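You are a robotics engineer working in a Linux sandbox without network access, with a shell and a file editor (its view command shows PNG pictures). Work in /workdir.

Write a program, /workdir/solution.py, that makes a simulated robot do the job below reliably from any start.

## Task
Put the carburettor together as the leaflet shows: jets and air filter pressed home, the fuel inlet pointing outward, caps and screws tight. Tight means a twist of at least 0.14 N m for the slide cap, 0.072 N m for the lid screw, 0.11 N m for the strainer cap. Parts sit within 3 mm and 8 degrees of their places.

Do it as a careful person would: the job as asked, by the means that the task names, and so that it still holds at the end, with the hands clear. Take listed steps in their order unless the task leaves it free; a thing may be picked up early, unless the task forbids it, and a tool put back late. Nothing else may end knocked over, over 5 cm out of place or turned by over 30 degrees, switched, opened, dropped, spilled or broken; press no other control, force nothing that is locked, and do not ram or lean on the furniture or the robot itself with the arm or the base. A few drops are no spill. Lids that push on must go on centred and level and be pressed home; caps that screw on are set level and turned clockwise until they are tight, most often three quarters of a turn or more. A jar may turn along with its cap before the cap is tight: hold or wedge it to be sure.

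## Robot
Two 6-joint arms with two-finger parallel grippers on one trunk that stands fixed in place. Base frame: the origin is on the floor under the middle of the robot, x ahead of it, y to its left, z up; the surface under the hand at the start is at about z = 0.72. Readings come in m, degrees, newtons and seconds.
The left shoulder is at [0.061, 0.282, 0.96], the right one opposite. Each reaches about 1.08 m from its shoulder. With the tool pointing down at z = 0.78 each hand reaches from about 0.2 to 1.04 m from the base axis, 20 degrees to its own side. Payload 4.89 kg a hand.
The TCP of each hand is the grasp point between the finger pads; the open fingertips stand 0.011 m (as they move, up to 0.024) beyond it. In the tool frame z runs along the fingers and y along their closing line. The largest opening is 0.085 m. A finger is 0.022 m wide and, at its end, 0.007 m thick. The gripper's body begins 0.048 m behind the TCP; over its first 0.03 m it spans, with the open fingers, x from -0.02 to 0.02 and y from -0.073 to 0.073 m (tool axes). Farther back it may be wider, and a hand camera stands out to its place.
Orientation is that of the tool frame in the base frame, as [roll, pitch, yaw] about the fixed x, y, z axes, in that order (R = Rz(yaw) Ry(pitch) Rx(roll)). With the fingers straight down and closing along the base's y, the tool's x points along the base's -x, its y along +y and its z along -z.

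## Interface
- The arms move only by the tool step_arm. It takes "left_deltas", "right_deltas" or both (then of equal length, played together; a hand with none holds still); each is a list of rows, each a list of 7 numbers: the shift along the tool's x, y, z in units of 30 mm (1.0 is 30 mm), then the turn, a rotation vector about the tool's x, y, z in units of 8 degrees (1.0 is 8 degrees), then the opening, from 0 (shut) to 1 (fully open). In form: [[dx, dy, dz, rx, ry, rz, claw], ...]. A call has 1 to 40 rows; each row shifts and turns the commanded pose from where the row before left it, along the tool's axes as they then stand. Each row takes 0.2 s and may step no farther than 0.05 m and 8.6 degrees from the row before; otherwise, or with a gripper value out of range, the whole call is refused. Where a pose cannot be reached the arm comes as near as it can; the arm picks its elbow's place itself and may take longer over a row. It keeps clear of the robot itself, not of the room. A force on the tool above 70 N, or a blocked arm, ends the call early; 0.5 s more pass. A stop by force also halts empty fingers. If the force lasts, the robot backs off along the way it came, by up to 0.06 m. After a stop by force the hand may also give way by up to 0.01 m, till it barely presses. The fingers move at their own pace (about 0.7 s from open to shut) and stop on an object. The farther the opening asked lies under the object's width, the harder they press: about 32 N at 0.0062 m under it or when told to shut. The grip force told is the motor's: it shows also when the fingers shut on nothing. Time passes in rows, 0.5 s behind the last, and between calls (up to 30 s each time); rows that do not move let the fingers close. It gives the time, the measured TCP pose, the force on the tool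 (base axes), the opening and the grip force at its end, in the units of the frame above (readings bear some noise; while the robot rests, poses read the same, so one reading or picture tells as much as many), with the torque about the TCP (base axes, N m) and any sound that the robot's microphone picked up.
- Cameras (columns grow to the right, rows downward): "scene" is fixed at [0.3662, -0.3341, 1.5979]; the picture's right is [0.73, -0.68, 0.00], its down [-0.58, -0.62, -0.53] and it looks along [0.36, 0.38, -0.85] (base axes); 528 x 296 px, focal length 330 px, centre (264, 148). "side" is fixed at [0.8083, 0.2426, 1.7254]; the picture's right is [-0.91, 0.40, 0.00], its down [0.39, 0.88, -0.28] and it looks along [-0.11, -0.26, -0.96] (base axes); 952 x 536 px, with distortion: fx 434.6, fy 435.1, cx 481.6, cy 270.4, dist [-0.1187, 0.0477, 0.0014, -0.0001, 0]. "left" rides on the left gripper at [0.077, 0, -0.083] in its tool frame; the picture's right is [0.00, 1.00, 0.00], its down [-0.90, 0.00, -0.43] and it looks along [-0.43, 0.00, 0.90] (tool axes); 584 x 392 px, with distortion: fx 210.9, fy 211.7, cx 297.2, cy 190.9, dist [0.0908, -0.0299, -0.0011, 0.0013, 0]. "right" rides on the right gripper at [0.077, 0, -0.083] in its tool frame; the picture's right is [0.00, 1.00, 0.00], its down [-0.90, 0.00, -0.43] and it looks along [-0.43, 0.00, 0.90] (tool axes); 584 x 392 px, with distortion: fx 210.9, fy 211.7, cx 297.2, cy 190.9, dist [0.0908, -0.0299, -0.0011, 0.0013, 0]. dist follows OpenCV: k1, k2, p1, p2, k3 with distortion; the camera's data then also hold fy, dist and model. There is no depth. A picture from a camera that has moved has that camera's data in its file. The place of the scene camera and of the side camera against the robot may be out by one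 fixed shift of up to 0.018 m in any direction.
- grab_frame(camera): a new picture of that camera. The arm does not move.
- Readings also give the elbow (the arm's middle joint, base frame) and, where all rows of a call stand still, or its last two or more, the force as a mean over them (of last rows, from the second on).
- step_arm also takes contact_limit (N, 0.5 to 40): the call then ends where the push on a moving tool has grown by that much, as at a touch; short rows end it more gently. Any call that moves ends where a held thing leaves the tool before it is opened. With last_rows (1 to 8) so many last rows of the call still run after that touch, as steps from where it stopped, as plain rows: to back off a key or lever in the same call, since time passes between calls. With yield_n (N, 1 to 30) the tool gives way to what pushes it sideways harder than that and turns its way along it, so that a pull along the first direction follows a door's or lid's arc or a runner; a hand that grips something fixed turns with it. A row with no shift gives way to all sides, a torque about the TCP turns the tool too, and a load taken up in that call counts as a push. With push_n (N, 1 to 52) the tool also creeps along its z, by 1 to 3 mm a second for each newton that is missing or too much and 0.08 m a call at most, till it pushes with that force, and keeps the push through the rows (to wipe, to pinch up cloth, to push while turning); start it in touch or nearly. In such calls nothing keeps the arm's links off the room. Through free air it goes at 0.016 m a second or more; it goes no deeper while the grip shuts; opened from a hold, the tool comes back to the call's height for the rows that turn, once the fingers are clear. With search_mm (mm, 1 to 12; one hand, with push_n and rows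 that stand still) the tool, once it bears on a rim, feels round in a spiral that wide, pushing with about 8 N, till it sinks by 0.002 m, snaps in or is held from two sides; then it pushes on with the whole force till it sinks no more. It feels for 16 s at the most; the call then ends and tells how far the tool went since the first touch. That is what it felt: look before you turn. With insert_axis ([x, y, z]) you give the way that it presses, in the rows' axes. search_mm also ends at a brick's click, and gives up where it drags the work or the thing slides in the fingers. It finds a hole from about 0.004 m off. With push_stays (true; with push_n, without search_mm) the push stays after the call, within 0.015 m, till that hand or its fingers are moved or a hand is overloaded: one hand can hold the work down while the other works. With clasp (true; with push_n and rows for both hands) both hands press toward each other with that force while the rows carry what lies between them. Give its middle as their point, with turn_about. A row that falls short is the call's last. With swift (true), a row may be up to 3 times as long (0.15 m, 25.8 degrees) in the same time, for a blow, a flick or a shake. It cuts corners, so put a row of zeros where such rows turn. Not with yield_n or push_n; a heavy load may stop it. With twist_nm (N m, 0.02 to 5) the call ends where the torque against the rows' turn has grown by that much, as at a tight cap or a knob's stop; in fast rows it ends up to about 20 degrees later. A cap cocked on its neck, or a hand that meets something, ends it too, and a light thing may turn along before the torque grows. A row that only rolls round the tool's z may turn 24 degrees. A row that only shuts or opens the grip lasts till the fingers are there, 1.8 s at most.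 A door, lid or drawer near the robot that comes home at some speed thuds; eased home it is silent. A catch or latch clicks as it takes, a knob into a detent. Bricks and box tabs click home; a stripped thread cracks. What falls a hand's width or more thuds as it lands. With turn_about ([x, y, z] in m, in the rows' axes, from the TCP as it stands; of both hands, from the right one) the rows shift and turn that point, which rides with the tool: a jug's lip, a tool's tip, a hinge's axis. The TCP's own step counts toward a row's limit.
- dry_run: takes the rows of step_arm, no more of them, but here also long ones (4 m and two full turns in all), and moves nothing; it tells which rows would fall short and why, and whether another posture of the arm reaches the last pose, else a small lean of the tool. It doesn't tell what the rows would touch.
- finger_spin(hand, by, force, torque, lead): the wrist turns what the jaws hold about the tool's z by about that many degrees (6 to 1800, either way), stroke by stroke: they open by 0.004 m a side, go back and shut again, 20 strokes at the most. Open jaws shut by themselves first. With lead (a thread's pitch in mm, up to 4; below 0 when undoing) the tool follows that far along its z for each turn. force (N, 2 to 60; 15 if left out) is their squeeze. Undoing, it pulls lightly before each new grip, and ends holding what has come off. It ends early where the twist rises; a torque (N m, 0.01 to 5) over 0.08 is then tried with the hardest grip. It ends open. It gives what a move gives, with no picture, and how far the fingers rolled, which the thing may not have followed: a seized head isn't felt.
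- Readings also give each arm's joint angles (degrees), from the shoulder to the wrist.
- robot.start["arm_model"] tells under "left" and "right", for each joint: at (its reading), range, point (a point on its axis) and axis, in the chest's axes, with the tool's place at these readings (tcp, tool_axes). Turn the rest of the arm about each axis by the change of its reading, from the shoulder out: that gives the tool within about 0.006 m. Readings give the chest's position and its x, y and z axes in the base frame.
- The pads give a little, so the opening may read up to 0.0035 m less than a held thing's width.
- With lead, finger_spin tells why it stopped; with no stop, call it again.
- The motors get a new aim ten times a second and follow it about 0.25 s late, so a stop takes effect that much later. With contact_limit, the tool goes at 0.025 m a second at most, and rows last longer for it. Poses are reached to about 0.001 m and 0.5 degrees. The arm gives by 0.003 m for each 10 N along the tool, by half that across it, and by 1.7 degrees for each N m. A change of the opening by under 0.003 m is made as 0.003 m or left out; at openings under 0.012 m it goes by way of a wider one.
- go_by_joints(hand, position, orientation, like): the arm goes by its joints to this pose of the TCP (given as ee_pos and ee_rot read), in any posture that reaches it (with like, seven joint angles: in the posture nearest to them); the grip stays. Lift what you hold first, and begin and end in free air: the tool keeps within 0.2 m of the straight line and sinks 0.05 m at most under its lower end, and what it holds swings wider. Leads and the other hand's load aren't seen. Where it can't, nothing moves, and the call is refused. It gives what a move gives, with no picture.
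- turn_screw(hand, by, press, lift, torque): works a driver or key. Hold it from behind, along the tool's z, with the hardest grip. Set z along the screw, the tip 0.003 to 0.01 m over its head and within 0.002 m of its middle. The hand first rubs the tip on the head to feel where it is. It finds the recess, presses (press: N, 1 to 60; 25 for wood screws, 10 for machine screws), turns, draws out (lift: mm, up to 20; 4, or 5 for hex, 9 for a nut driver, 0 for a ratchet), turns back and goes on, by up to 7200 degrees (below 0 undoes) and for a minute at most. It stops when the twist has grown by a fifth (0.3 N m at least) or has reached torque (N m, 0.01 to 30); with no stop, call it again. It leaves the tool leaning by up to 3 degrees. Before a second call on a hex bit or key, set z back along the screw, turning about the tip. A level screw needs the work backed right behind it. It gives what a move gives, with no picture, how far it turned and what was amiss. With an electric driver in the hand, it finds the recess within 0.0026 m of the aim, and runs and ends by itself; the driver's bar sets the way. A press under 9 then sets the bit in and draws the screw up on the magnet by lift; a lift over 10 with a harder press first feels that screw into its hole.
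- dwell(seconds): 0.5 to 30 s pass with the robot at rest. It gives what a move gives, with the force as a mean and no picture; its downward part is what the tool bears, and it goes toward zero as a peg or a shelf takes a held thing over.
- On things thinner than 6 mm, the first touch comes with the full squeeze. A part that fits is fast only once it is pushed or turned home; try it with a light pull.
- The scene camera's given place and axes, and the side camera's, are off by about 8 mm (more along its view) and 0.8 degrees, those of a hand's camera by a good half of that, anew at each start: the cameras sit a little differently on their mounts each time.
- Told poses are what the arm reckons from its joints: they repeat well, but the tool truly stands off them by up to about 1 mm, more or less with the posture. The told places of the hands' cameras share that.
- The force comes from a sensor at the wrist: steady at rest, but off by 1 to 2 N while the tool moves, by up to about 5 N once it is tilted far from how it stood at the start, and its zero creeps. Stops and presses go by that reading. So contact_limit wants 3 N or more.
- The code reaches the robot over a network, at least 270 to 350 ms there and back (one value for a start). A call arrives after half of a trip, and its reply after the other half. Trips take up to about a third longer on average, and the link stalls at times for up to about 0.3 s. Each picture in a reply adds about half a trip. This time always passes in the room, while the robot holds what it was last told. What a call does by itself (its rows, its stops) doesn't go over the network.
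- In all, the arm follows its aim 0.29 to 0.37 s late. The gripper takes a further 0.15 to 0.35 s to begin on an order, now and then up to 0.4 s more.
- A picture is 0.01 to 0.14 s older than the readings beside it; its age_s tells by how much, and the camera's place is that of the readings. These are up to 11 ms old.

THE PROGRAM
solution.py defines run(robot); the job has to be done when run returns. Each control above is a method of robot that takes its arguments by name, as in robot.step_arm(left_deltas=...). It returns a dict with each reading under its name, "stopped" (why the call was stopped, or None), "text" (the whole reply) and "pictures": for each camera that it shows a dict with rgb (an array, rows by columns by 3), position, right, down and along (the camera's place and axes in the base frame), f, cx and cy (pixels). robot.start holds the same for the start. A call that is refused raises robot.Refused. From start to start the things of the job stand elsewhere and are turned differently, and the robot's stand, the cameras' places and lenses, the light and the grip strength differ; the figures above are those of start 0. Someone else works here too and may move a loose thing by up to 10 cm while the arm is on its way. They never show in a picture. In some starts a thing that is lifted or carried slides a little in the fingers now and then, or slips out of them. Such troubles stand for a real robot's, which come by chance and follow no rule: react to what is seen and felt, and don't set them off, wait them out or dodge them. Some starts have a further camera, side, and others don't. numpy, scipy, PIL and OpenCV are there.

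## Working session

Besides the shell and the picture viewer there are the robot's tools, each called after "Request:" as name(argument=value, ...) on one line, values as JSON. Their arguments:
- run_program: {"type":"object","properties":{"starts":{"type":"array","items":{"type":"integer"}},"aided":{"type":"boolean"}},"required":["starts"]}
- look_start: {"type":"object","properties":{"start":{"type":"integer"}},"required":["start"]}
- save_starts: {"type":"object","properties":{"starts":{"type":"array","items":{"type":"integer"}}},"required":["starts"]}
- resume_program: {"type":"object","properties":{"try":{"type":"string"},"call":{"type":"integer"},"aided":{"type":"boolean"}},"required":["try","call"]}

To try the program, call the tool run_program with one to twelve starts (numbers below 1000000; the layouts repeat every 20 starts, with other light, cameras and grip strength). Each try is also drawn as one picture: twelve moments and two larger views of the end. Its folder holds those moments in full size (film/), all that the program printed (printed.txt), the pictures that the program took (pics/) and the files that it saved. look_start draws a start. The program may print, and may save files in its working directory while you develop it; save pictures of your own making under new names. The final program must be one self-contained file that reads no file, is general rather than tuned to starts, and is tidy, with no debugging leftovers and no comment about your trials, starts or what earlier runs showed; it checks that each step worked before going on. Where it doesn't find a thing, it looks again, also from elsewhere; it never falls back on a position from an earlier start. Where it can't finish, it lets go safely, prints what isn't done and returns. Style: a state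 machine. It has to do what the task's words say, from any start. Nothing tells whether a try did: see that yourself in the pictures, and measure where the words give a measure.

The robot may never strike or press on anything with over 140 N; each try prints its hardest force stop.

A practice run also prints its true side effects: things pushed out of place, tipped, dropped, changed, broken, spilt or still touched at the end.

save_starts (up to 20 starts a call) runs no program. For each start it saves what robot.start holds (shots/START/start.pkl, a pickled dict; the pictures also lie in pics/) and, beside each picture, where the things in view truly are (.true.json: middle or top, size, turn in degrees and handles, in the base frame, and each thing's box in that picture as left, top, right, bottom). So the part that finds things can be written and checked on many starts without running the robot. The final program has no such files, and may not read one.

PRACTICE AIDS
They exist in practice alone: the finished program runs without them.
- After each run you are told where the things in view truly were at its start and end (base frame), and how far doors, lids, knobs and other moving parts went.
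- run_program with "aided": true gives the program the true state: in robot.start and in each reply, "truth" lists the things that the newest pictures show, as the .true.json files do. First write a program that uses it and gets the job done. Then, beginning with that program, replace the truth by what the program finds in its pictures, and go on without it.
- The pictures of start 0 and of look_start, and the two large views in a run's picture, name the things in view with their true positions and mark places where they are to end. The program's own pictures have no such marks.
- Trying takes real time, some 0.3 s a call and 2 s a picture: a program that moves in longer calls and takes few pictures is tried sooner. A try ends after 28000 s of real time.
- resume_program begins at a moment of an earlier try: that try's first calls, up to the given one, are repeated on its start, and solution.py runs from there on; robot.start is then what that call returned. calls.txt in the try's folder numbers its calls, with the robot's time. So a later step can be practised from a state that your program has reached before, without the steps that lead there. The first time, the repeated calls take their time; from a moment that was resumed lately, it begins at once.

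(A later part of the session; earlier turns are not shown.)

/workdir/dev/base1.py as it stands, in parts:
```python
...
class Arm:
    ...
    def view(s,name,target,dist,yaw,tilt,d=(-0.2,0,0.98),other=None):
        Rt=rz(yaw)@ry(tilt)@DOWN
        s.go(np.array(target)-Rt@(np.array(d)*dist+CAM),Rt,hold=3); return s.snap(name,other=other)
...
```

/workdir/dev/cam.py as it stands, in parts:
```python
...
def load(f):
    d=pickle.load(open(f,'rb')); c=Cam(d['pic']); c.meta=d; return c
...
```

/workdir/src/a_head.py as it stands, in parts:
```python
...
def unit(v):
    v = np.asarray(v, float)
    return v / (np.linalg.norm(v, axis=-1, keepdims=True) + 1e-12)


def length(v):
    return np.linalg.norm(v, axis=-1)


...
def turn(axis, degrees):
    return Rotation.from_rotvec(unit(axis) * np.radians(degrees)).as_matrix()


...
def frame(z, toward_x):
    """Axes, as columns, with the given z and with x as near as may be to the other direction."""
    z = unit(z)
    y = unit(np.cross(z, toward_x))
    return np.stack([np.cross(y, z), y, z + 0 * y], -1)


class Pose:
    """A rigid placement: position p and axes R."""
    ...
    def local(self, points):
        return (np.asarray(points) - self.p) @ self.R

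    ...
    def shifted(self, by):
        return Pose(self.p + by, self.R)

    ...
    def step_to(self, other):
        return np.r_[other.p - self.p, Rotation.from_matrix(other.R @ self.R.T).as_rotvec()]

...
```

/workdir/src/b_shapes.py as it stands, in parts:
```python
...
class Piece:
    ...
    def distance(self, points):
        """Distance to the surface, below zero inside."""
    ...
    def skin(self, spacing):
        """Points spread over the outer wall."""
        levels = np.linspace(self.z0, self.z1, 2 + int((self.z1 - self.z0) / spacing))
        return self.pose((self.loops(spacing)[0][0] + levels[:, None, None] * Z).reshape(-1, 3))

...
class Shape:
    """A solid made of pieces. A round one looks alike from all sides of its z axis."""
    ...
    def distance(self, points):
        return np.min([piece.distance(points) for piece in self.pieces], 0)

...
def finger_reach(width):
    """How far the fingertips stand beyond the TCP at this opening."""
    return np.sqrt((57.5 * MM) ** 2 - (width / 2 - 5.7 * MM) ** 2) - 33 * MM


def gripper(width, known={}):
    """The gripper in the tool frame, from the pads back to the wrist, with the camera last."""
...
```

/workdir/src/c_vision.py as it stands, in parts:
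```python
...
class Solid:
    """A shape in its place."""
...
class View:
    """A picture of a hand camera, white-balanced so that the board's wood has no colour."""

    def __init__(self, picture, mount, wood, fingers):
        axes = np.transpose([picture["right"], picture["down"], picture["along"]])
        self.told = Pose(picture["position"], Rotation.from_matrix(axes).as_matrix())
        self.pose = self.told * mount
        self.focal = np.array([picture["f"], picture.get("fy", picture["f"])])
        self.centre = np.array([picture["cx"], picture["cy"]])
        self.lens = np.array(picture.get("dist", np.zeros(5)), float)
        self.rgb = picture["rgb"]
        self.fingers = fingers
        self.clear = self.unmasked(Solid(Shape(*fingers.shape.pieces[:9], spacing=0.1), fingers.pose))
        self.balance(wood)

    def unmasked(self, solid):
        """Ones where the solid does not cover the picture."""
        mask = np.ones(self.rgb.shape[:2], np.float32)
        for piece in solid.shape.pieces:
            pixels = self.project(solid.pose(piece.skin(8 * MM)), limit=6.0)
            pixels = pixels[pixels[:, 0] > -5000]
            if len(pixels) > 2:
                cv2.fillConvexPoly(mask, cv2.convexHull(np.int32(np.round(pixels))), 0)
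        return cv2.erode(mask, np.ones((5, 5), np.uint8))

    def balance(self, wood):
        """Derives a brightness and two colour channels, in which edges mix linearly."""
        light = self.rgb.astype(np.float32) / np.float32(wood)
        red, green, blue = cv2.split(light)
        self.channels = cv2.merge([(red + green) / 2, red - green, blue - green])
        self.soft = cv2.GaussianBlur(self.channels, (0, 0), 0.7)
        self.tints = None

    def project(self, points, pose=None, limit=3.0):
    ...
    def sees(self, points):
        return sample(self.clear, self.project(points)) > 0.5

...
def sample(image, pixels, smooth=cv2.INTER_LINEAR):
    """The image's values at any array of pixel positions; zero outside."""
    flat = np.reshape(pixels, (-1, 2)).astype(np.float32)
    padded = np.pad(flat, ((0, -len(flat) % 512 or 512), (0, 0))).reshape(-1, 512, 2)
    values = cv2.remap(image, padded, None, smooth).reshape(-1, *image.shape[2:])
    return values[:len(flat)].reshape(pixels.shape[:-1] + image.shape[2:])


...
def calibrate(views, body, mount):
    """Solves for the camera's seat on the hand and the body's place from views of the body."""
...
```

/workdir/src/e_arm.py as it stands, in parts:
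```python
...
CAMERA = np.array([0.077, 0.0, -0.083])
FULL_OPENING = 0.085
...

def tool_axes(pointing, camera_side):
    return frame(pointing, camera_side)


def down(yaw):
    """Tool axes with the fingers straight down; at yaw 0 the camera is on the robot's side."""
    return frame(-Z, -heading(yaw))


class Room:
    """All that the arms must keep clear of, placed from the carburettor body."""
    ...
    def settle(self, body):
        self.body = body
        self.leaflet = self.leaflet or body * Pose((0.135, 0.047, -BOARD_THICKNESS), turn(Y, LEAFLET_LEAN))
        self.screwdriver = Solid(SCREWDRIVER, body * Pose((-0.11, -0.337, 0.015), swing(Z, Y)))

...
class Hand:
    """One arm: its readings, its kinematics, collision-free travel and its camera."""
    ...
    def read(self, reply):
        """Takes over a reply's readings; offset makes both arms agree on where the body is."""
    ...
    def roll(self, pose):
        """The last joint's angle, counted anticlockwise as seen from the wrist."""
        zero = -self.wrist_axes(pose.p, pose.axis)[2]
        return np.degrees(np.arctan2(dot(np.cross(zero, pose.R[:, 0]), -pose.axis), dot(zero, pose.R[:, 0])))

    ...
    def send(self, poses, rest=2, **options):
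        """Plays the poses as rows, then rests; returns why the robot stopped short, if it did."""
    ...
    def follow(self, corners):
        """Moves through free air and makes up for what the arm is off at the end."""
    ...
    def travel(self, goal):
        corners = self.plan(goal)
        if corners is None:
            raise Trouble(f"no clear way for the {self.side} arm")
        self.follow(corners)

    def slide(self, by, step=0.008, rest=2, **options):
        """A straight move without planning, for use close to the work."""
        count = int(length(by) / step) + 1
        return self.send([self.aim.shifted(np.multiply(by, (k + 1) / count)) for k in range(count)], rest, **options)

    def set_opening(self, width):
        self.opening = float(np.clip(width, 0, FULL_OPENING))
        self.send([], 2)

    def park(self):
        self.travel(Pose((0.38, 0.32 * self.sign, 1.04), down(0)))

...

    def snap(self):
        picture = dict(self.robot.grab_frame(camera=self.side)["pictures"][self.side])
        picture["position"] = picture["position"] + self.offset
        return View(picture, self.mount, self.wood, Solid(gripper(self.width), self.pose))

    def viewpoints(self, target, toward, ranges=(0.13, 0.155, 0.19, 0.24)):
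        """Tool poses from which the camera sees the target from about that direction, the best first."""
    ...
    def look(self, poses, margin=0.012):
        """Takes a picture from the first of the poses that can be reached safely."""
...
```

View /workdir/tmp/a.png

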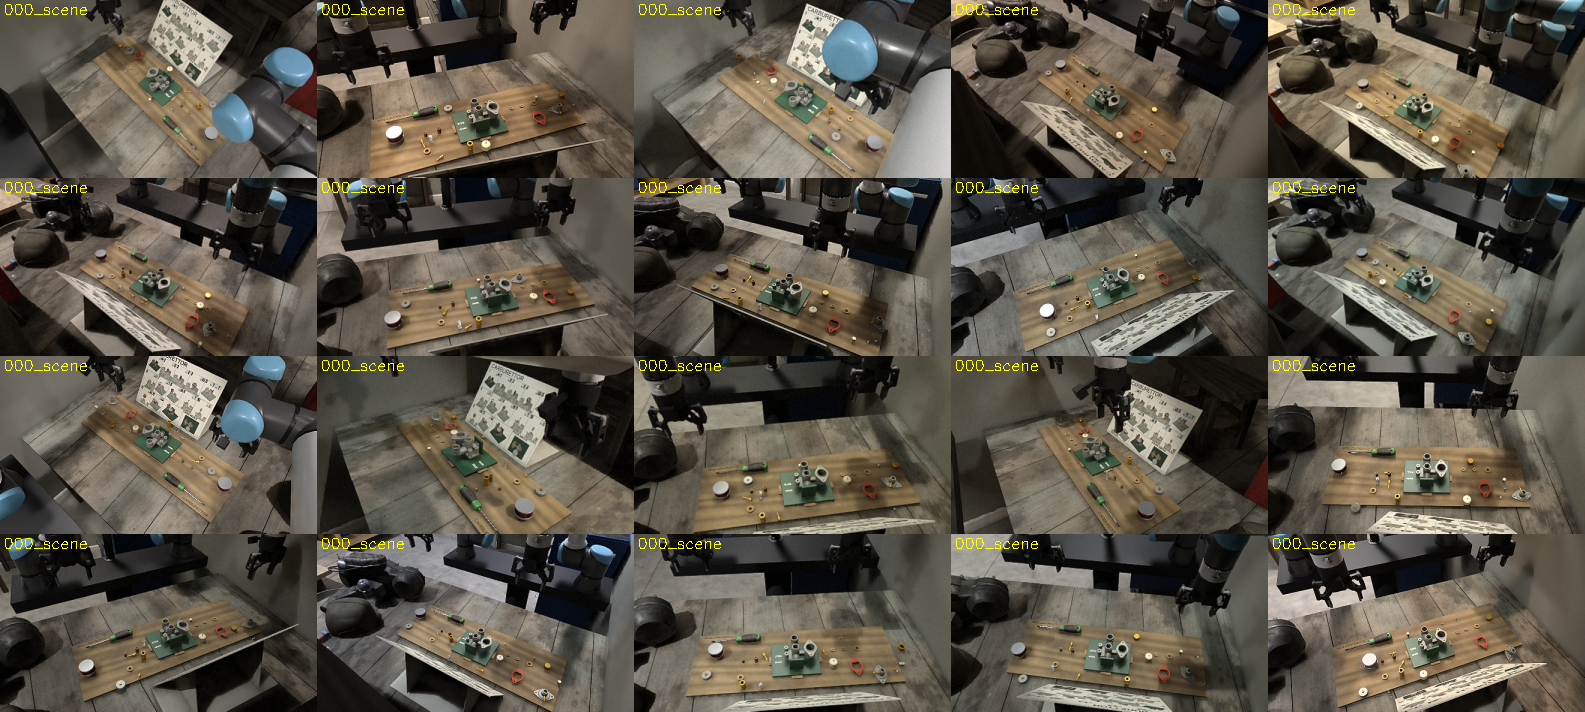

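```bash
cd /workdir; python3 - <<'E'
import json,glob,pickle
for s in (5,9,11,15):
    th={}
    for f in glob.glob(f'shots/{s}/pics/*.true.json'):
        for t in json.load(open(f))['things']: th.setdefault(t['name'],{})[tuple(t['centre'])]=t
    print(s,[(k,list(v)[0],list(v.values())[0]['size'],list(v.values())[0]['yaw']) for k,v in th.items() if 'carb' in k or 'board' in k or 'body' in k])
E
```

```text
5 [('carburettor body', (0.64, 0.15, 0.775), [0.18, 0.144, 0.086], -90.0)]
9 []
11 [('carburettor body', (0.69, 0.05, 0.775), [0.18, 0.144, 0.086], -90.0)]
15 [('carburettor body', (0.64, 0.05, 0.775), [0.18, 0.144, 0.086], -90.0)]
```

```bash
cd /workdir; python3 - <<'E'
import json,glob,pickle
for s in (5,9):
    th={}
    for f in glob.glob(f'shots/{s}/pics/*.true.json'):
        for t in json.load(open(f))['things']: th.setdefault(t['name'],{})[tuple(t['centre'])]=t
    print(s,[(k,list(v)[0]) for k,v in th.items()])
E
```

```text
5 [('throttle slide', (0.673, -0.011, 0.75)), ('slide spring', (0.74, 0.031, 0.748)), ('float', (0.616, 0.369, 0.749)), ('lid gasket', (0.69, 0.375, 0.745)), ('chamber lid', (0.68, 0.449, 0.748)), ('fuel strainer', (0.759, 0.446, 0.742)), ('slide cap', (0.738, -0.103, 0.743)), ('main jet', (0.732, 0.093, 0.737)), ('idle jet', (0.735, 0.165, 0.736)), ('air filter', (0.645, -0.192, 0.753)), ('lid screw', (0.57, 0.265, 0.735)), ('strainer cap', (0.548, 0.371, 0.741)), ('cross screwdriver', (0.53, -0.085, 0.747)), ('mudguard', (0.803, -0.499, 0.789)), ('carburettor body', (0.64, 0.15, 0.775))]
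9 [('throttle slide', (0.782, -0.168, 0.75)), ('slide spring', (0.783, 0.073, 0.748)), ('float', (0.783, -0.086, 0.749)), ('lid gasket', (0.74, 0.275, 0.745)), ('chamber lid', (0.794, 0.361, 0.748)), ('fuel strainer', (0.634, 0.398, 0.742)), ('slide cap', (0.704, -0.209, 0.743)), ('main jet', (0.687, -0.064, 0.737)), ('idle jet', (0.781, 0.045, 0.736)), ('air filter', (0.707, -0.295, 0.753)), ('lid screw', (0.757, 0.436, 0.735)), ('strainer cap', (0.689, 0.406, 0.741)), ('cross screwdriver', (0.58, -0.185, 0.747)), ('mudguard', (0.853, -0.599, 0.789)), ('old engine', (0.685, -0.706, 0.852))]
```

```bash
cd /workdir; cat > dev/dv.py <<'E'
import sys,pickle,glob,json,time
import numpy as np
np.set_printoptions(precision=4,suppress=True,linewidth=170)
for _f in sorted(glob.glob('/workdir/src/[a-y]_*.py')): exec(compile(open(_f).read(),_f,'exec'))
def shot_truth(s):
    th={}
    for f in glob.glob(f'/workdir/shots/{s%20}/pics/*.true.json'):
        for t in json.load(open(f))['things']: th.setdefault(t['name'],{})[tuple(t['centre'])]=t
    return {k:list(v.values()) for k,v in th.items()}
def shot_body(s):
    g=shot_truth(s)['lid gasket'][0]['centre']; return Pose([g[0]-.05,g[1]-.225,.732])
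def show(im,name='tmp/a.png'): cv2.imwrite('/workdir/'+name,im)
def tile(ims,cols):
    h=max(i.shape[0] for i in ims); w=max(i.shape[1] for i in ims)
    ims=[np.pad(i,((0,h-i.shape[0]),(0,w-i.shape[1]),(0,0))) for i in ims]
    while len(ims)%cols: ims.append(ims[0]*0)
    return np.vstack([np.hstack(ims[i:i+cols]) for i in range(0,len(ims),cols)])
E
cat > tmp/t.py <<'E'
exec(open('dev/dv.py').read())
def find_plate(view, level):
    cell = 4 * MM
    xs, ys = np.arange(0.3, 1.0, cell), np.arange(-0.5, 0.5, cell)
    pixels = view.project(np.stack(np.broadcast_arrays(xs[:, None], ys, level + 8 * MM), -1))
    red, green, blue = cv2.split(sample(view.rgb.astype(np.float32), pixels) + 8)
    greenness = np.clip(np.log(green / red) + 0.5*np.log(green / blue), -0.1, 0.3) * sample(view.clear, pixels)
    cells = np.arange(-32, 33) * cell
    cells = np.stack(np.broadcast_arrays(cells[:, None], cells, 0.0), -1)
    best = (0, None)
    for yaw in range(-40, 41, 2):
        gap = BODY.pieces[0].distance(cells @ turn(Z, yaw) + 4 * MM * Z)
        inside, around = (gap < 0), (gap > 0) & (gap < 0.03)
        scores = cv2.filter2D(np.float32(greenness), -1, np.float32(inside / inside.sum() - around / around.sum()))
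        i, j = np.unravel_index(scores.argmax(), scores.shape)
        if scores[i, j] > best[0]: best = (scores[i, j], Pose((xs[i], ys[j], level), turn(Z, yaw)))
    return best
for s in range(20):
    d=pickle.load(open(f'shots/{s}/start.pkl','rb')); b=shot_body(s)
    out=[]
    for k in ('scene','side','left','right'):
        v=View(d['pictures'][k],Pose(),np.array([150,115,75.]),Solid(gripper(.085),Pose([0,0,5])))
        sc,p=find_plate(v,0.732); e=b.step_to(p)
        out.append(f'{k} {sc:.2f} {e[0]*1e3:4.0f} {e[1]*1e3:4.0f} {np.degrees(e[5]):3.0f}')
    print(s,*out,sep=' | ')
E
python3 tmp/t.py
```

```text
0 | scene 0.19    8   10   0 | side 0.18   -4   -6   0 | left 0.14   -4    6   2 | right 0.19   -4    2   0
1 | scene 0.21    2  -10   0 | side 0.20   18   -6   0 | left 0.17   -6   -2   0 | right 0.18    2   -2   0
2 | scene 0.18  -16  -14   0 | side 0.16   -8   -2   0 | left 0.11   -4  -14   0 | right 0.18   -8    2   0
3 | scene 0.19   -2  -18   0 | side 0.18    6  -18   4 | left 0.18   -2   -2   0 | right 0.18   -6   -6   0
4 | scene 0.19   34   18   0 | side 0.22   -6   22   0 | left 0.12   -6  -10   0 | right 0.17   -6   -2   2
5 | scene 0.20   12    2   0 | side 0.22    8    6   0 | left 0.17    0    2   0 | right 0.19    0   -6  -2
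6 | scene 0.21    4  -14   0 | side 0.18  -16  -18   0 | left 0.15    0    2   0 | right 0.17  -12    2   0
7 | scene 0.20    4    8   0 | side 0.20   -4    8   2 | left 0.18   -4    0   0 | right 0.21  -12  -12   0
8 | scene 0.19  -14  -12   0 | side 0.23  -14    8   0 | left 0.16   -6    0   0 | right 0.16  -10   -4   0
9 | scene 0.17   10  -18  -2 | side 0.23    2  -22   0 | left 0.16   -2   -2   0 | right 0.18    6   -6  -2
10 | scene 0.22  356 -234  -6 | side 0.16  -12   10   0 | left 0.16    0   -2   0 | right 0.19   -8   -6   0
11 | scene 0.16   -2    6   0 | side 0.18   -2   -2   0 | left 0.16   -6   -6   0 | right 0.17   -6   -2   0
12 | scene 0.18   20   -6  -2 | side 0.20    8   -6   0 | left 0.15    0    6   0 | right 0.17  -12   -6   0
13 | scene 0.17  -30   22   0 | side 0.17    2   -2   0 | left 0.14   -6  -10   0 | right 0.17   -2    2   0
14 | scene 0.14   -4  -12   0 | side 0.17   -8  -16   0 | left 0.15   -4    0   0 | right 0.15   -8    0   0
15 | scene 0.21  -12   22  -2 | side 0.21   -8   -6   0 | left 0.15    4   -6   2 | right 0.20   -8   -2   0
16 | scene 0.18  -12   -2   0 | side 0.22  -20  -10   0 | left 0.16   -4  -10   0 | right 0.17   -4   10   0
17 | scene 0.16    0    2   0 | side 0.17  -84  446 -26 | left 0.16    4   -6   0 | right 0.16   -4   -6   0
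18 | scene 0.16   -2  -28   0 | side 0.23   -2   -4   0 | left 0.16    2   -4   2 | right 0.16   -6    0   0
19 | scene 0.17    8   -6   0 | side 0.21   -4  -18   0 | left 0.16  -16   -2   0 | right 0.14   -4    2   0
```

```bash
cd /workdir; cat >> src/c_vision.py <<'E'


def find_plate(view, level):
    """How clearly the view shows the body's green plate, and the body's rough place."""
    cell = 4 * MM
    xs, ys = np.arange(0.3, 1.0, cell), np.arange(-0.5, 0.5, cell)
    pixels = view.project(np.stack(np.broadcast_arrays(xs[:, None], ys, level + 8 * MM), -1))
    red, green, blue = cv2.split(sample(view.rgb.astype(np.float32), pixels) + 8)
    greenness = np.clip(np.log(green / red) + 0.5 * np.log(green / blue), -0.1, 0.3) * sample(view.clear, pixels)
    cells = np.arange(-32, 33) * cell
    cells = np.stack(np.broadcast_arrays(cells[:, None], cells, 4 * MM), -1)
    found = []
    for yaw in range(-40, 41, 2):
        gap = BODY.pieces[0].distance(cells @ turn(Z, yaw))
        inside, around = gap < 0, (gap > 0) & (gap < 0.03)
        scores = cv2.filter2D(greenness, -1, np.float32(inside / inside.sum() - around / around.sum()))
        i, j = np.unravel_index(scores.argmax(), scores.shape)
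        found.append((scores[i, j], Pose((xs[i], ys[j], level), turn(Z, yaw))))
    return max(found, key=lambda option: option[0])


def wood_colour(views, body):
    """The board's colour as this camera renders it."""
    spots = body(np.array(list(itertools.product(np.arange(-140, 111, 10), np.arange(-250, 251, 10), [0]))) * MM)
    spots = spots[BODY.distance(body.local(spots)) > 0.03]
    return np.median(np.vstack([sample(view.rgb.astype(np.float32), view.project(spots[view.sees(spots)]))
                                for view in views]), 0)
E
cat > dev/common.py <<'E'

import pickle,os,time
np.set_printoptions(precision=4,suppress=True,linewidth=170)
def extra(o):
    return [l for l in o['text'].split('\n') if not l.startswith(('left_','right_','chest','clock','left joints','right joints'))]
def truth(o):
    T={}
    for t in o['truth']: T.setdefault(t['name'],[]).append(t)
    return T
def save(view,name):
    cv2.imwrite(name+'.png',view.rgb[:,:,::-1])
    d=dict(view.__dict__); 
    pickle.dump(dict(rgb=view.rgb,told=(view.told.p,view.told.R),pose=(view.pose.p,view.pose.R),focal=view.focal,centre=view.centre,lens=view.lens,wood=view.wood,
        tool=(view.fingers.pose.p,view.fingers.pose.R),width=view.width),open(name+'.pkl','wb'))
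CALIBRATION_VIEWS=[(0,11,.14),(0,-35,.16),(45,-35,.16),(90,-35,.16),(90,11,.14),(45,11,.14),(-45,11,.14),(-90,11,.14),(-90,-15,.15),(-45,-30,.16)]
def make(robot):
    room=Room(); L,R=Hand(robot,'left',room),Hand(robot,'right',room); L.other,R.other=R,L
    return room,L,R
def setup(robot,tag):
    room,L,R=make(robot)
    found=[find_plate(h.view(robot.start['pictures'][h.side]),0.732) for h in (L,R)]
    room.settle(max(found,key=lambda f:f[0])[1]); print('plate',[f[0] for f in found],room.body.p)
    L.park(); R.park()
    for h in (R,L):
        views=[]
        for yaw,tilt,dist in CALIBRATION_VIEWS:
            axes=turn(Z,-h.sign*yaw)@turn(Y,tilt)@down(0)
            t=time.time()
            v=h.look([Pose(room.body((0,0,0.075))-axes@(np.array([-.2,0,.98])*dist+CAMERA),axes)])
            print(h.side,yaw,tilt,v is not None,round(time.time()-t,1),h.reply[h.side+'_joint angles'],round(h.roll(h.pose),1))
            if v: views.append(v)
        h.wood=wood_colour(views,room.body)
        for v in views: v.balance(h.wood)
        t=time.time()
        h.mount,body,q=calibrate(views,room.body,h.mount)
        print(h.side,'mount',Pose().step_to(h.mount)*1e3,'body',body.p,np.degrees(Pose().step_to(body)[3:]),q,h.wood,time.time()-t)
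        if h is R: room.settle(body)
        else: h.offset=room.body.p-body.p; h.read(h.reply); h.aim=h.aim.shifted(h.offset)
        for k,v in enumerate(views): save(v,f'{h.side}{k}')
        h.park()
    pickle.dump(dict(body=(room.body.p,room.body.R),model=robot.start['arm_model'],hands={h.side:((h.mount.p,h.mount.R),h.wood,h.offset) for h in (L,R)}),open(f'/workdir/tmp/state_{tag}.pkl','wb'))
    return room,L,R
def restore(robot,tag):
    d=pickle.load(open(f'/workdir/tmp/state_{tag}.pkl','rb')); robot.start['arm_model']=d['model']
    room,L,R=make(robot); room.settle(Pose(*d['body']))
    for h in (L,R):
        m,h.wood,h.offset=d['hands'][h.side]; h.mount=Pose(*m); h.read(robot.start); h.aim=h.pose
        h.opening=0 if robot.start[h.side+'_grasp_force']>10 else min(h.width,FULL_OPENING)
    return room,L,R
E
python3 - <<'E'
import re
s=open('/workdir/src/e_arm.py').read()
s=s.replace('''    def snap(self):
        picture = dict(self.robot.grab_frame(camera=self.side)["pictures"][self.side])
        picture["position"] = picture["position"] + self.offset
        return View(picture, self.mount, self.wood, Solid(gripper(self.width), self.pose))
''','''    def view(self, picture):
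        return View(dict(picture, position=picture["position"] + self.offset), self.mount, self.wood, self.pose, self.width)

    def snap(self):
        return self.view(self.robot.grab_frame(camera=self.side)["pictures"][self.side])
''')
s=s.replace('''def tool_axes(pointing, camera_side):
    return frame(pointing, camera_side)


''','')
open('/workdir/src/e_arm.py','w').write(s)
s=open('/workdir/src/c_vision.py').read()
s=s.replace("def __init__(self, picture, mount, wood, fingers):","def __init__(self, picture, mount, wood, tool, width):")
s=s.replace('''        self.fingers = fingers
        self.clear = self.unmasked(Solid(Shape(*fingers.shape.pieces[:9], spacing=0.1), fingers.pose))
''','''        self.fingers, self.width = Solid(gripper(width), tool), width
        self.clear = self.unmasked(self.fingers.shape.pieces[:9], tool)
''')
s=s.replace('''    def unmasked(self, solid):
        """Ones where the solid does not cover the picture."""''','''    def unmasked(self, pieces, pose):
        """Ones where the pieces do not cover the picture."""''')
s=s.replace("for piece in solid.shape.pieces:\n            pixels = self.project(solid.pose(piece.skin(8 * MM)), limit=6.0)","for piece in pieces:\n            pixels = self.project(pose(piece.skin(8 * MM)), limit=6.0)")
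s=s.replace('''        light = self.rgb.astype(np.float32) / np.float32(wood)''','''        self.wood = wood
        light = self.rgb.astype(np.float32) / np.float32(wood)''')
open('/workdir/src/c_vision.py','w').write(s)
E
cat > dev/mk.sh <<'E'
#!/bin/bash
cd /workdir; cat src/[a-y]_*.py dev/common.py "$@" > solution.py; python3 -m py_compile solution.py && rm -rf __pycache__
E
chmod +x dev/mk.sh
cat > dev/e2.py <<'E'
def run(robot):
    room,L,R=setup(robot,'7')
E
dev/mk.sh dev/e2.py
```

```text
(no output)
```

Request:
run_program(starts=[7], aided=true)

```text
start 7: the program ran to its end; ended at 171 s after 82 calls; force stops 0; side effects: none; picture: runs/008_start7/film.png
truly, at the start (base frame, m): throttle slide middle [0.751, -0.034, 0.75], turned 150.0 degrees; slide spring middle [0.739, 0.048, 0.748], turned -102.0 degrees; float middle [0.669, 0.238, 0.749], turned -136.0 degrees; lid gasket middle [0.69, 0.325, 0.745], turned -90.0 degrees; chamber lid middle [0.612, 0.466, 0.748], turned 121.0 degrees; fuel strainer middle [0.721, 0.405, 0.742], turned 147.0 degrees; slide cap middle [0.726, -0.185, 0.743], turned 61.0 degrees; main jet middle [0.619, -0.086, 0.737], turned -62.0 degrees; idle jet middle [0.752, -0.104, 0.736], turned 23.0 degrees; air filter middle [0.64, -0.213, 0.753], turned -15.0 degrees; lid screw middle [0.701, 0.451, 0.735], turned 104.0 degrees; lid screw middle [0.697, 0.473, 0.735], turned 51.0 degrees; strainer cap middle [0.56, 0.25, 0.741], turned -24.0 degrees; carburettor body middle [0.64, 0.1, 0.775], turned -90.0 degrees; carburettor board middle [0.625, 0.1, 0.739], turned -90.0 degrees; leaflet middle [0.881, 0.147, 0.853], turned -90.0 degrees
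truly, at the end (base frame, m): throttle slide middle [0.751, -0.034, 0.75], turned 150.0 degrees; slide spring middle [0.739, 0.048, 0.748], turned -102.0 degrees; float middle [0.669, 0.238, 0.749], turned -136.0 degrees; lid gasket middle [0.69, 0.325, 0.745], turned -90.0 degrees; chamber lid middle [0.612, 0.466, 0.748], turned 121.0 degrees; fuel strainer middle [0.721, 0.405, 0.742], turned 147.0 degrees; slide cap middle [0.726, -0.185, 0.743], turned 61.0 degrees; main jet middle [0.619, -0.086, 0.737], turned -62.0 degrees; idle jet middle [0.752, -0.104, 0.736], turned 23.0 degrees; air filter middle [0.64, -0.213, 0.753], turned -15.0 degrees; lid screw middle [0.701, 0.451, 0.735], turned 104.0 degrees; lid screw middle [0.697, 0.473, 0.735], turned 51.0 degrees; strainer cap middle [0.56, 0.25, 0.741], turned -24.0 degrees; cross screwdriver middle [0.53, -0.135, 0.747], turned -90.0 degrees; old engine middle [0.636, -0.656, 0.852], turned -90.0 degrees; carburettor body middle [0.64, 0.1, 0.775], turned -90.0 degrees
plate [np.float32(0.18041337), np.float32(0.20589072)] [0.628 0.088 0.732]
right 0 11 True 3.0 [27.9, 55.9, 0.0, 47.8, 94.2, 84.6, 27.3] -27.3
right 0 -35 True 1.6 [38.5, 37.8, 0.0, 92.4, 159.3, 110.9, 33.1] -33.1
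right 45 -35 True 2.5 [28.5, 34.5, 0.0, 99.8, 168.0, 80.7, -13.8] 13.8
right 90 -35 True 2.3 [21.2, 36.2, 0.0, 90.9, 141.6, 57.8, -64.4] 64.4
right 90 11 True 2.9 [38.1, 54.9, 0.0, 50.6, 98.6, 99.1, -51.5] 51.5
right 45 11 True 2.6 [33.3, 60.7, 0.0, 38.2, 88.2, 92.2, -11.9] 11.9
right -45 11 True 2.1 [24.1, 46.0, 0.0, 68.0, 110.0, 79.7, 68.6] -68.6
right -90 11 True 2.0 [24.3, 37.3, 0.0, 86.7, 128.8, 80.1, 114.8] -114.7
right -90 -15 True 1.8 [33.8, 45.7, 0.0, 63.3, 100.3, 102.3, 124.9] -124.8
right -45 -30 True 2.0 [40.7, 44.4, 0.0, 70.5, 117.4, 119.9, 85.2] -85.2
right mount [ 3.8091  5.903  -4.1499 -0.6174  4.4012  2.9419] body [0.6399 0.1004 0.7316] [-0.0013 -0.0004  0.2053] 0.6497000193535901 [128.2363 105.      76.499 ] 4.6869797706604
left 0 11 True 3.1 [14.8, 42.9, 0.0, 72.0, 104.3, 87.3, 14.8] 14.8
left 0 -35 True 1.5 [22.0, 26.7, 0.0, 114.1, 174.0, 102.5, 18.3] 18.3
left 45 -35 True 2.0 [9.6, 24.3, 0.0, 116.7, 170.5, 70.4, -30.3] -30.3
left 90 -35 True 3.1 [4.1, 26.8, 0.0, 103.3, 132.8, 55.2, -84.9] -84.9
left 90 11 True 2.1 [25.4, 38.8, 0.0, 81.1, 115.1, 99.7, -64.3] -64.4
left 45 11 True 1.9 [20.9, 44.0, 0.0, 70.1, 104.0, 94.4, -23.4] -23.4
left -45 11 True 2.3 [9.5, 36.3, 0.0, 84.8, 114.4, 81.1, 53.8] 53.8
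left -90 11 True 2.7 [7.8, 28.3, 0.0, 101.2, 130.9, 79.2, 98.0] 98.0
left -90 -15 True 1.9 [20.0, 32.2, 0.0, 87.9, 115.0, 104.1, 110.4] 110.4
left -45 -30 True 1.8 [27.1, 30.7, 0.0, 97.2, 138.1, 118.4, 69.6] 69.6
left mount [-0.8131  2.0978 -7.1073 -1.9431 10.1087  6.9492] body [0.6392 0.1009 0.7321] [-0.0012 -0.0004  0.1616] 0.6415726037880237 [131.8965 109.0557  80.0571] 4.832536935806274
```

```bash
cd /workdir; cat >> dev/common.py <<'E'
def tr(robot,*names,cam='side'):
    T=truth(robot.grab_frame(camera=cam))
    for n in names:
        for t in T.get(n,[]): print('   TRUE',n,t['centre'],t['yaw'],t['tilt'],t['foot_top_z'])
    return T
def rep(h,tag=''):
    b=h.room.body
    print(tag,'tcp',np.round(b.local(h.pose.p)*1e3,1),'tipz',round(b.local(h.pose((0,0,finger_reach(h.width))))[2]*1e3,1),'F',h.force,'M',h.moment,'w',h.width,h.reply[h.side+'_grasp_force'],[l for l in extra(h.reply) if l.strip()])
def at_tip(p,axes,w): return Pose(np.array(p)-axes[:,2]*finger_reach(w),axes)
def grab(h,c,ztip,w,yaw,extra_w=0.014,keep=True):
    goal=at_tip([c[0],c[1],h.room.body.p[2]+ztip],down(yaw),w)
    h.set_opening(w+extra_w)
    h.travel(goal.shifted(0.05*Z)); h.follow([goal]); h.set_opening(0); h.send([],2); rep(h,'grab')
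    if not keep: h.set_opening(w+extra_w); h.slide(0.03*Z)
    return goal
def grab2(h,c,ztip,w,yaws,extra_w=0.014):
    grab(h,c,ztip,w,yaws[0],extra_w,False); return grab(h,c,ztip,w,yaws[1],extra_w)
def peek(h,target,toward,name):
    v=h.look(h.viewpoints(np.array(target),unit(toward)))
    if v: save(v,name)
    else: print('no view',name)
E
cat > dev/e3.py <<'E'
def run(robot):
    room,L,R=restore(robot,'7'); B=room.body
    T=tr(robot)
    c=T['throttle slide'][0]['centre']
    grab2(R,c,0.026,0.019,(90,0),0.012)
    R.slide(0.08*Z,0.02)
    R.travel(at_tip(B((0,0,0.0855+0.026+0.003)),down(0),0.019)); rep(R,'hover')
    save(R.snap(),'slide_own'); peek(L,B((0,0,.09)),(0,1,0.8),'slide_other')
    R.slide(-0.028*Z,0.004,contact_limit=4); rep(R,'in')
    R.set_opening(0.03); R.slide(0.05*Z,0.02); T=tr(robot,'throttle slide'); save(L.snap(),'slide_done')
    c=T['slide spring'][0]['centre']
    grab2(R,c,0.022,0.011,(90,0),0.012)
    R.slide(0.08*Z,0.02)
    R.travel(at_tip(B((0,0,0.0855+0.022+0.003)),down(0),0.011)); rep(R,'hover')
    save(R.snap(),'spring_own'); save(L.snap(),'spring_other')
    R.slide(-0.024*Z,0.004,contact_limit=4); rep(R,'in')
    R.set_opening(0.025); R.slide(0.05*Z,0.02); T=tr(robot,'slide spring'); save(L.snap(),'spring_done')
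    c=T['slide cap'][0]['centre']
    grab2(R,c,0.003,0.034,(90,0),0.012)
    R.slide(0.09*Z,0.02)
    R.travel(at_tip(B((0,0,0.0855+0.003+0.010)),down(0),0.034)); rep(R,'hover')
    save(R.snap(),'cap_own'); save(L.snap(),'cap_other')
    for k in range(12):
        R.slide(-0.0015*Z,0.004,rest=4); rep(R,'down')
        if R.force[2]>10: break
    tr(robot,'slide cap','slide spring','throttle slide'); save(L.snap(),'cap_set')
E
dev/mk.sh dev/e3.py
```

```text
(no output)
```

Request:
resume_program(try="008_start7", call=82, aided=true)

```text
start 7: the program ran to its end; ended at 367 s after 101 calls; force stops 0; side effects: cb top is still touched; picture: runs/009_start7/film.png
truly, at the start (base frame, m): throttle slide middle [0.751, -0.034, 0.75], turned 150.0 degrees; slide spring middle [0.739, 0.048, 0.748], turned -102.0 degrees; float middle [0.669, 0.238, 0.749], turned -136.0 degrees; lid gasket middle [0.69, 0.325, 0.745], turned -90.0 degrees; chamber lid middle [0.612, 0.466, 0.748], turned 121.0 degrees; fuel strainer middle [0.721, 0.405, 0.742], turned 147.0 degrees; slide cap middle [0.726, -0.185, 0.743], turned 61.0 degrees; main jet middle [0.619, -0.086, 0.737], turned -62.0 degrees; idle jet middle [0.752, -0.104, 0.736], turned 23.0 degrees; air filter middle [0.64, -0.213, 0.753], turned -15.0 degrees; lid screw middle [0.701, 0.451, 0.735], turned 104.0 degrees; lid screw middle [0.697, 0.473, 0.735], turned 51.0 degrees; strainer cap middle [0.56, 0.25, 0.741], turned -24.0 degrees; carburettor body middle [0.64, 0.1, 0.775], turned -90.0 degrees; carburettor board middle [0.625, 0.1, 0.739], turned -90.0 degrees; leaflet middle [0.881, 0.147, 0.853], turned -90.0 degrees
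truly, at the end (base frame, m): throttle slide middle [0.699, -0.025, 0.75], turned 152.0 degrees; float middle [0.669, 0.238, 0.749], turned -136.0 degrees; lid gasket middle [0.69, 0.325, 0.745], turned -90.0 degrees; chamber lid middle [0.612, 0.466, 0.748], turned 121.0 degrees; fuel strainer middle [0.721, 0.405, 0.742], turned 147.0 degrees; slide cap middle [0.64, 0.1, 0.824], turned 61.0 degrees; main jet middle [0.619, -0.086, 0.737], turned -62.0 degrees; idle jet middle [0.752, -0.104, 0.736], turned 23.0 degrees; air filter middle [0.64, -0.213, 0.753], turned -15.0 degrees; lid screw middle [0.701, 0.451, 0.735], turned 104.0 degrees; lid screw middle [0.697, 0.473, 0.735], turned 51.0 degrees; strainer cap middle [0.56, 0.25, 0.741], turned -24.0 degrees; carburettor body middle [0.64, 0.1, 0.775], turned -90.0 degrees; carburettor board middle [0.625, 0.1, 0.739], turned -90.0 degrees; leaflet middle [0.881, 0.147, 0.853], turned -90.0 degrees; cross screwdriver middle [0.53, -0.135, 0.747], turned -90.0 degrees
50.7] tipz 26.5 F [ 0.5 -1.   0.5] M [ 0.15  0.07 -0.03] w 0.0 23.6 []
grab tcp [ 110.7 -134.4   50.4] tipz 26.2 F [ 0.3 -0.5  1.1] M [0.08 0.06 0.  ] w 0.0 23.1 []
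hover tcp [  0.3   0.9 138.3] tipz 114.1 F [ 0.2 -0.4  0.2] M [0.08 0.04 0.  ] w 0.0 22.8 []
in tcp [ -0.1   0.4 110.6] tipz 86.4 F [-0.5  0.2  0.5] M [-0.02 -0.07  0.01] w 0.0 24.1 []
   TRUE throttle slide [0.699, -0.025, 0.75] 152.0 0 [0.732, 0.768]
grab tcp [ 99.4 -52.8  46.7] tipz 22.2 F [-0.7 -1.3 -0.4] M [ 0.18 -0.1   0.01] w 0.0108 28.5 []
grab tcp [ 99.4 -52.7  46.4] tipz 21.9 F [-0.2 -0.8  0.8] M [ 0.12 -0.03  0.  ] w 0.0108 29.1 []
hover tcp [ -0.3   0.1 134.5] tipz 110.0 F [-0.5 -0.7 -0.2] M [ 0.11 -0.07  0.  ] w 0.0108 28.7 []
in tcp [ -0.2   0.  110.8] tipz 86.3 F [-0.2 -0.9  0.6] M [ 0.15 -0.02  0.01] w 0.0108 28.6 []
   TRUE slide spring [0.639, 0.1, 0.79] -109.0 0 [0.774, 0.806]
grab tcp [  84.5 -285.7   26.8] tipz 3.5 F [-0.4 -0.7  0.6] M [ 0.1  -0.06  0.  ] w 0.034 28.8 []
grab tcp [  85.4 -285.1   26.5] tipz 3.2 F [ 0.3 -0.3  1.1] M [0.03 0.04 0.01] w 0.034 29.0 []
hover tcp [  0.3  -0.2 121.9] tipz 98.6 F [-0.4 -0.3 -0.2] M [ 0.04 -0.07  0.02] w 0.034 28.8 []
down tcp [  0.3   0.  120. ] tipz 96.7 F [-0.4  0.3 -0.4] M [-0.03 -0.07  0.02] w 0.034 28.8 []
down tcp [  0.4  -0.2 119. ] tipz 95.7 F [-0.7 -0.2  0.7] M [ 0.04 -0.12  0.03] w 0.034 28.3 []
down tcp [  0.3  -0.1 117.1] tipz 93.8 F [-0.5 -0.1  0.6] M [ 0.02 -0.1   0.02] w 0.034 28.6 []
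down tcp [  0.4  -0.1 116. ] tipz 92.7 F [-0.6 -0.3  0.3] M [ 0.03 -0.09  0.04] w 0.034 29.3 []
down tcp [  0.4  -0.2 114.2] tipz 90.9 F [ 0.1 -0.1  0.7] M [0.   0.   0.03] w 0.034 28.4 []
down tcp [  0.5  -0.1 112.5] tipz 89.2 F [-0.1 -0.7  0.5] M [ 0.1  -0.02  0.02] w 0.034 28.3 []
down tcp [  0.5  -0.1 111.4] tipz 88.1 F [-0.3  0.   0.4] M [ 0.   -0.06  0.04] w 0.034 28.4 []
down tcp [  0.4  -0.2 109.6] tipz 86.3 F [-0.2 -0.3  0.5] M [ 0.05 -0.04  0.01] w 0.034 29.1 []
down tcp [  0.3  -0.4 107.6] tipz 84.3 F [ 0.  -1.3 -0.6] M [ 0.03 -0.03  0.02] w 0.034 28.8 []
down tcp [  0.3  -0.4 107.6] tipz 84.3 F [-0.4 -0.1  3.2] M [-0.05 -0.03  0.02] w 0.034 28.3 []
down tcp [  0.3  -0.4 107.6] tipz 84.3 F [-0.9 -0.8  5.3] M [ 0.   -0.03  0.02] w 0.034 28.7 []
down tcp [  0.3  -0.4 107.5] tipz 84.2 F [-1.8 -1.5  8.8] M [-0.01 -0.02  0.02] w 0.034 28.6 []
   TRUE slide cap [0.64, 0.1, 0.824] 61.0 0 [0.813, 0.835]
   TRUE slide spring [0.639, 0.1, 0.79] -109.0 0 [0.774, 0.806]
   TRUE throttle slide [0.699, -0.025, 0.75] 152.0 0 [0.732, 0.768]
```

```bash
cd /workdir; cat >> dev/common.py <<'E'
def where(h,name,i=0):
    for k in range(3):
        T=tr(h.robot,cam='side' if k==0 else h.side)
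        if name not in T: T=tr(h.robot,cam=h.side)
        t=T[name][i] if k==0 else min(T[name],key=lambda t:length(np.array(t['centre'])-c)); c2=np.array(t['centre'])
        if k and length(c2-c)<0.002: return t
        c=c2; h.travel(Pose([c[0]+.02,c[1],0.88],down(0)))
    return t
E
sed -i "s/c=T\['\([a-z ]*\)'\]\[0\]\['centre'\]/c=where(R,'\1')['centre']/" dev/e3.py
cat >> dev/e3.py <<'E'
E
dev/mk.sh dev/e3.py; grep where dev/e3.py
```

```text
    c=where(R,'throttle slide')['centre']
    c=where(R,'slide spring')['centre']
    c=where(R,'slide cap')['centre']
```

Request:
resume_program(try="008_start7", call=82, aided=true)

```text
start 7: the program ran to its end; ended at 371 s after 106 calls; force stops 0; side effects: cb top is still touched; picture: runs/010_start7/film.png
truly, at the start (base frame, m): throttle slide middle [0.751, -0.034, 0.75], turned 150.0 degrees; slide spring middle [0.739, 0.048, 0.748], turned -102.0 degrees; float middle [0.669, 0.238, 0.749], turned -136.0 degrees; lid gasket middle [0.69, 0.325, 0.745], turned -90.0 degrees; chamber lid middle [0.612, 0.466, 0.748], turned 121.0 degrees; fuel strainer middle [0.721, 0.405, 0.742], turned 147.0 degrees; slide cap middle [0.726, -0.185, 0.743], turned 61.0 degrees; main jet middle [0.619, -0.086, 0.737], turned -62.0 degrees; idle jet middle [0.752, -0.104, 0.736], turned 23.0 degrees; air filter middle [0.64, -0.213, 0.753], turned -15.0 degrees; lid screw middle [0.701, 0.451, 0.735], turned 104.0 degrees; lid screw middle [0.697, 0.473, 0.735], turned 51.0 degrees; strainer cap middle [0.56, 0.25, 0.741], turned -24.0 degrees; carburettor body middle [0.64, 0.1, 0.775], turned -90.0 degrees; carburettor board middle [0.625, 0.1, 0.739], turned -90.0 degrees; leaflet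 middle [0.881, 0.147, 0.853], turned -90.0 degrees
truly, at the end (base frame, m): throttle slide middle [0.699, -0.025, 0.75], turned 152.0 degrees; float middle [0.669, 0.238, 0.749], turned -136.0 degrees; lid gasket middle [0.69, 0.325, 0.745], turned -90.0 degrees; chamber lid middle [0.612, 0.466, 0.748], turned 121.0 degrees; fuel strainer middle [0.721, 0.405, 0.742], turned 147.0 degrees; slide cap middle [0.64, 0.1, 0.824], turned 65.0 degrees; main jet middle [0.619, -0.086, 0.737], turned -62.0 degrees; idle jet middle [0.752, -0.104, 0.736], turned 23.0 degrees; air filter middle [0.64, -0.213, 0.753], turned -15.0 degrees; lid screw middle [0.701, 0.451, 0.735], turned 104.0 degrees; lid screw middle [0.697, 0.473, 0.735], turned 51.0 degrees; strainer cap middle [0.56, 0.25, 0.741], turned -24.0 degrees; carburettor body middle [0.64, 0.1, 0.775], turned -90.0 degrees; carburettor board middle [0.625, 0.1, 0.739], turned -90.0 degrees; leaflet middle [0.881, 0.147, 0.853], turned -90.0 degrees; cross screwdriver middle [0.53, -0.135, 0.747], turned -90.0 degrees
tcp [ 110.6 -134.6   50.5] tipz 26.3 F [-0.3 -0.6  0.6] M [ 0.1  -0.04 -0.02] w 0.0 23.2 []
grab tcp [ 110.8 -134.6   50.4] tipz 26.2 F [-0.2 -0.8  1.3] M [ 0.12 -0.03  0.01] w 0.0 23.1 []
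hover tcp [ -0.    0.1 138.6] tipz 114.4 F [ 0.5 -0.3 -0.1] M [ 0.06  0.04 -0.02] w 0.0 23.4 []
in tcp [  0.3   0.4 110.8] tipz 86.6 F [0.  0.  1.2] M [ 0.   -0.01  0.  ] w 0.0 23.2 []
   TRUE throttle slide [0.699, -0.025, 0.75] 152.0 0 [0.732, 0.768]
grab tcp [ 98.5 -52.5  46.5] tipz 22.0 F [ 0.  -0.7  0.7] M [0.09 0.   0.02] w 0.0108 29.3 []
grab tcp [ 99.2 -52.6  46.1] tipz 21.6 F [-0.5 -0.7  0.9] M [ 0.1  -0.07  0.03] w 0.0108 28.8 []
hover tcp [  0.1   0.3 134.6] tipz 110.1 F [ 0.2 -1.5  0.5] M [0.23 0.03 0.02] w 0.0108 27.9 []
in tcp [ -0.    0.2 110.8] tipz 86.3 F [-0.4 -0.6  0.5] M [ 0.08 -0.06  0.01] w 0.0108 28.3 []
   TRUE slide spring [0.64, 0.101, 0.79] -116.0 0 [0.774, 0.806]
grab tcp [  84.7 -286.4   26.9] tipz 3.6 F [-0.2 -0.4  0.9] M [ 0.05 -0.02  0.  ] w 0.034 28.9 []
grab tcp [  84.8 -285.3   26.3] tipz 3.0 F [ 0.3 -0.3  0.1] M [0.02 0.03 0.01] w 0.034 28.7 []
hover tcp [  0.4  -0.3 122. ] tipz 98.6 F [ 0.3 -0.9  0.9] M [0.12 0.05 0.01] w 0.0336 29.4 []
down tcp [  0.3  -0.3 120.1] tipz 96.7 F [ 0.5 -0.4  0.1] M [0.06 0.06 0.01] w 0.0336 28.9 []
down tcp [  0.3  -0.5 119.2] tipz 95.8 F [ 0.3 -0.8 -0.2] M [0.11 0.05 0.  ] w 0.0336 29.0 []
down tcp [  0.1  -0.4 117.3] tipz 93.9 F [ 0.7 -0.8 -0.1] M [0.12 0.08 0.03] w 0.0336 28.9 []
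down tcp [  0.2  -0.4 116.1] tipz 92.7 F [ 0.9 -0.8 -0.1] M [0.12 0.11 0.03] w 0.0336 29.1 []
down tcp [  0.3  -0.4 114.3] tipz 90.9 F [ 0.8 -0.8  0.1] M [0.1  0.09 0.03] w 0.0336 28.8 []
down tcp [  0.2  -0.3 113. ] tipz 89.6 F [ 1.2 -0.7 -0.4] M [0.09 0.17 0.02] w 0.0336 28.4 []
down tcp [  0.1  -0.4 111.4] tipz 88.0 F [ 0.7 -0.4 -0.5] M [0.05 0.1  0.01] w 0.0336 28.5 []
down tcp [  0.1  -0.4 110.4] tipz 87.0 F [ 0.4 -0.5 -0.1] M [0.07 0.06 0.02] w 0.0336 29.2 []
down tcp [  0.2  -0.6 108.2] tipz 84.8 F [ 0.3 -0.3  0.8] M [0.04 0.04 0.03] w 0.0336 28.9 []
down tcp [ -0.2  -0.5 106.8] tipz 83.4 F [-1.4 -0.4 -0.9] M [ 0.   -0.01  0.02] w 0.0336 29.0 []
down tcp [ -0.2  -0.5 106.8] tipz 83.4 F [-0.4 -0.3  3.1] M [0.01 0.   0.02] w 0.0336 28.8 []
down tcp [ -0.2  -0.5 106.8] tipz 83.4 F [-1.6 -1.   6.8] M [0.01 0.   0.  ] w 0.0336 28.8 []
   TRUE slide cap [0.64, 0.1, 0.824] 65.0 0 [0.813, 0.835]
   TRUE slide spring [0.64, 0.101, 0.79] -116.0 0 [0.774, 0.806]
   TRUE throttle slide [0.699, -0.025, 0.75] 152.0 0 [0.732, 0.768]
```

```bash
cd /workdir; head -12 runs/010_start7/printed.txt; sed -n 80,100p runs/010_start7/calls.txt | cut -c1-200; ls runs/010_start7 runs/010_start7/pics runs/010_start7/film
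```

```text
grab tcp [ 110.6 -134.6   50.5] tipz 26.3 F [-0.3 -0.6  0.6] M [ 0.1  -0.04 -0.02] w 0.0 23.2 []
grab tcp [ 110.8 -134.6   50.4] tipz 26.2 F [-0.2 -0.8  1.3] M [ 0.12 -0.03  0.01] w 0.0 23.1 []
hover tcp [ -0.    0.1 138.6] tipz 114.4 F [ 0.5 -0.3 -0.1] M [ 0.06  0.04 -0.02] w 0.0 23.4 []
in tcp [  0.3   0.4 110.8] tipz 86.6 F [0.  0.  1.2] M [ 0.   -0.01  0.  ] w 0.0 23.2 []
   TRUE throttle slide [0.699, -0.025, 0.75] 152.0 0 [0.732, 0.768]
grab tcp [ 98.5 -52.5  46.5] tipz 22.0 F [ 0.  -0.7  0.7] M [0.09 0.   0.02] w 0.0108 29.3 []
grab tcp [ 99.2 -52.6  46.1] tipz 21.6 F [-0.5 -0.7  0.9] M [ 0.1  -0.07  0.03] w 0.0108 28.8 []
hover tcp [  0.1   0.3 134.6] tipz 110.1 F [ 0.2 -1.5  0.5] M [0.23 0.03 0.02] w 0.0108 27.9 []
in tcp [ -0.    0.2 110.8] tipz 86.3 F [-0.4 -0.6  0.5] M [ 0.08 -0.06  0.01] w 0.0108 28.3 []
   TRUE slide spring [0.64, 0.101, 0.79] -116.0 0 [0.774, 0.806]
grab tcp [  84.7 -286.4   26.9] tipz 3.6 F [-0.2 -0.4  0.9] M [ 0.05 -0.02  0.  ] w 0.034 28.9 []
grab tcp [  84.8 -285.3   26.3] tipz 3.0 F [ 0.3 -0.3  0.1] M [0.02 0.03 0.01] w 0.034 28.7 []
80 167.4 s step_arm
81 169.0 s step_arm
82 170.6 s step_arm
83 170.9 s grab_frame
84 171.4 s grab_frame
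85 176.6 s step_arm
86 178.3 s step_arm
87 178.6 s grab_frame
88 180.7 s step_arm
89 185.0 s step_arm
90 186.6 s step_arm
91 188.9 s step_arm
92 190.9 s step_arm
93 192.3 s step_arm
94 194.3 s step_arm
95 196.5 s step_arm
96 197.8 s step_arm
97 202.1 s step_arm
98 203.7 s step_arm
99 205.3 s step_arm
100 206.8 s step_arm
runs/010_start7:
calls.txt
cap_other.pkl
cap_other.png
cap_own.pkl
cap_own.png
cap_set.pkl
cap_set.png
film
film.png
pics
printed.txt
slide_done.pkl
slide_done.png
slide_other.pkl
slide_other.png
slide_own.pkl
slide_own.png
solution.py
spring_done.pkl
spring_done.png
spring_other.pkl
spring_other.png
spring_own.pkl
spring_own.png

runs/010_start7/film:
00_169s.png
01_178s.png
02_202s.png
03_215s.png
04_227s.png
05_242s.png
06_270s.png
07_286s.png
08_302s.png
09_319s.png
10_354s.png
11_371s.png

runs/010_start7/pics:
108_side.json
108_side.png
109_side.json
109_side.png
113_right.json
113_right.png
135_right.json
135_right.png
141_left.json
141_left.png
145_side.json
145_side.png
146_left.json
146_left.png
147_side.json
147_side.png
153_right.json
153_right.png
172_right.json
172_right.png
173_left.json
173_left.png
178_side.json
178_side.png
179_left.json
179_left.png
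180_side.json
180_side.png
185_right.json
185_right.png
210_right.json
210_right.png
211_left.json
211_left.png
225_side.json
225_side.png
226_left.json
226_left.png
```

View /workdir/runs/010_start7/film.png

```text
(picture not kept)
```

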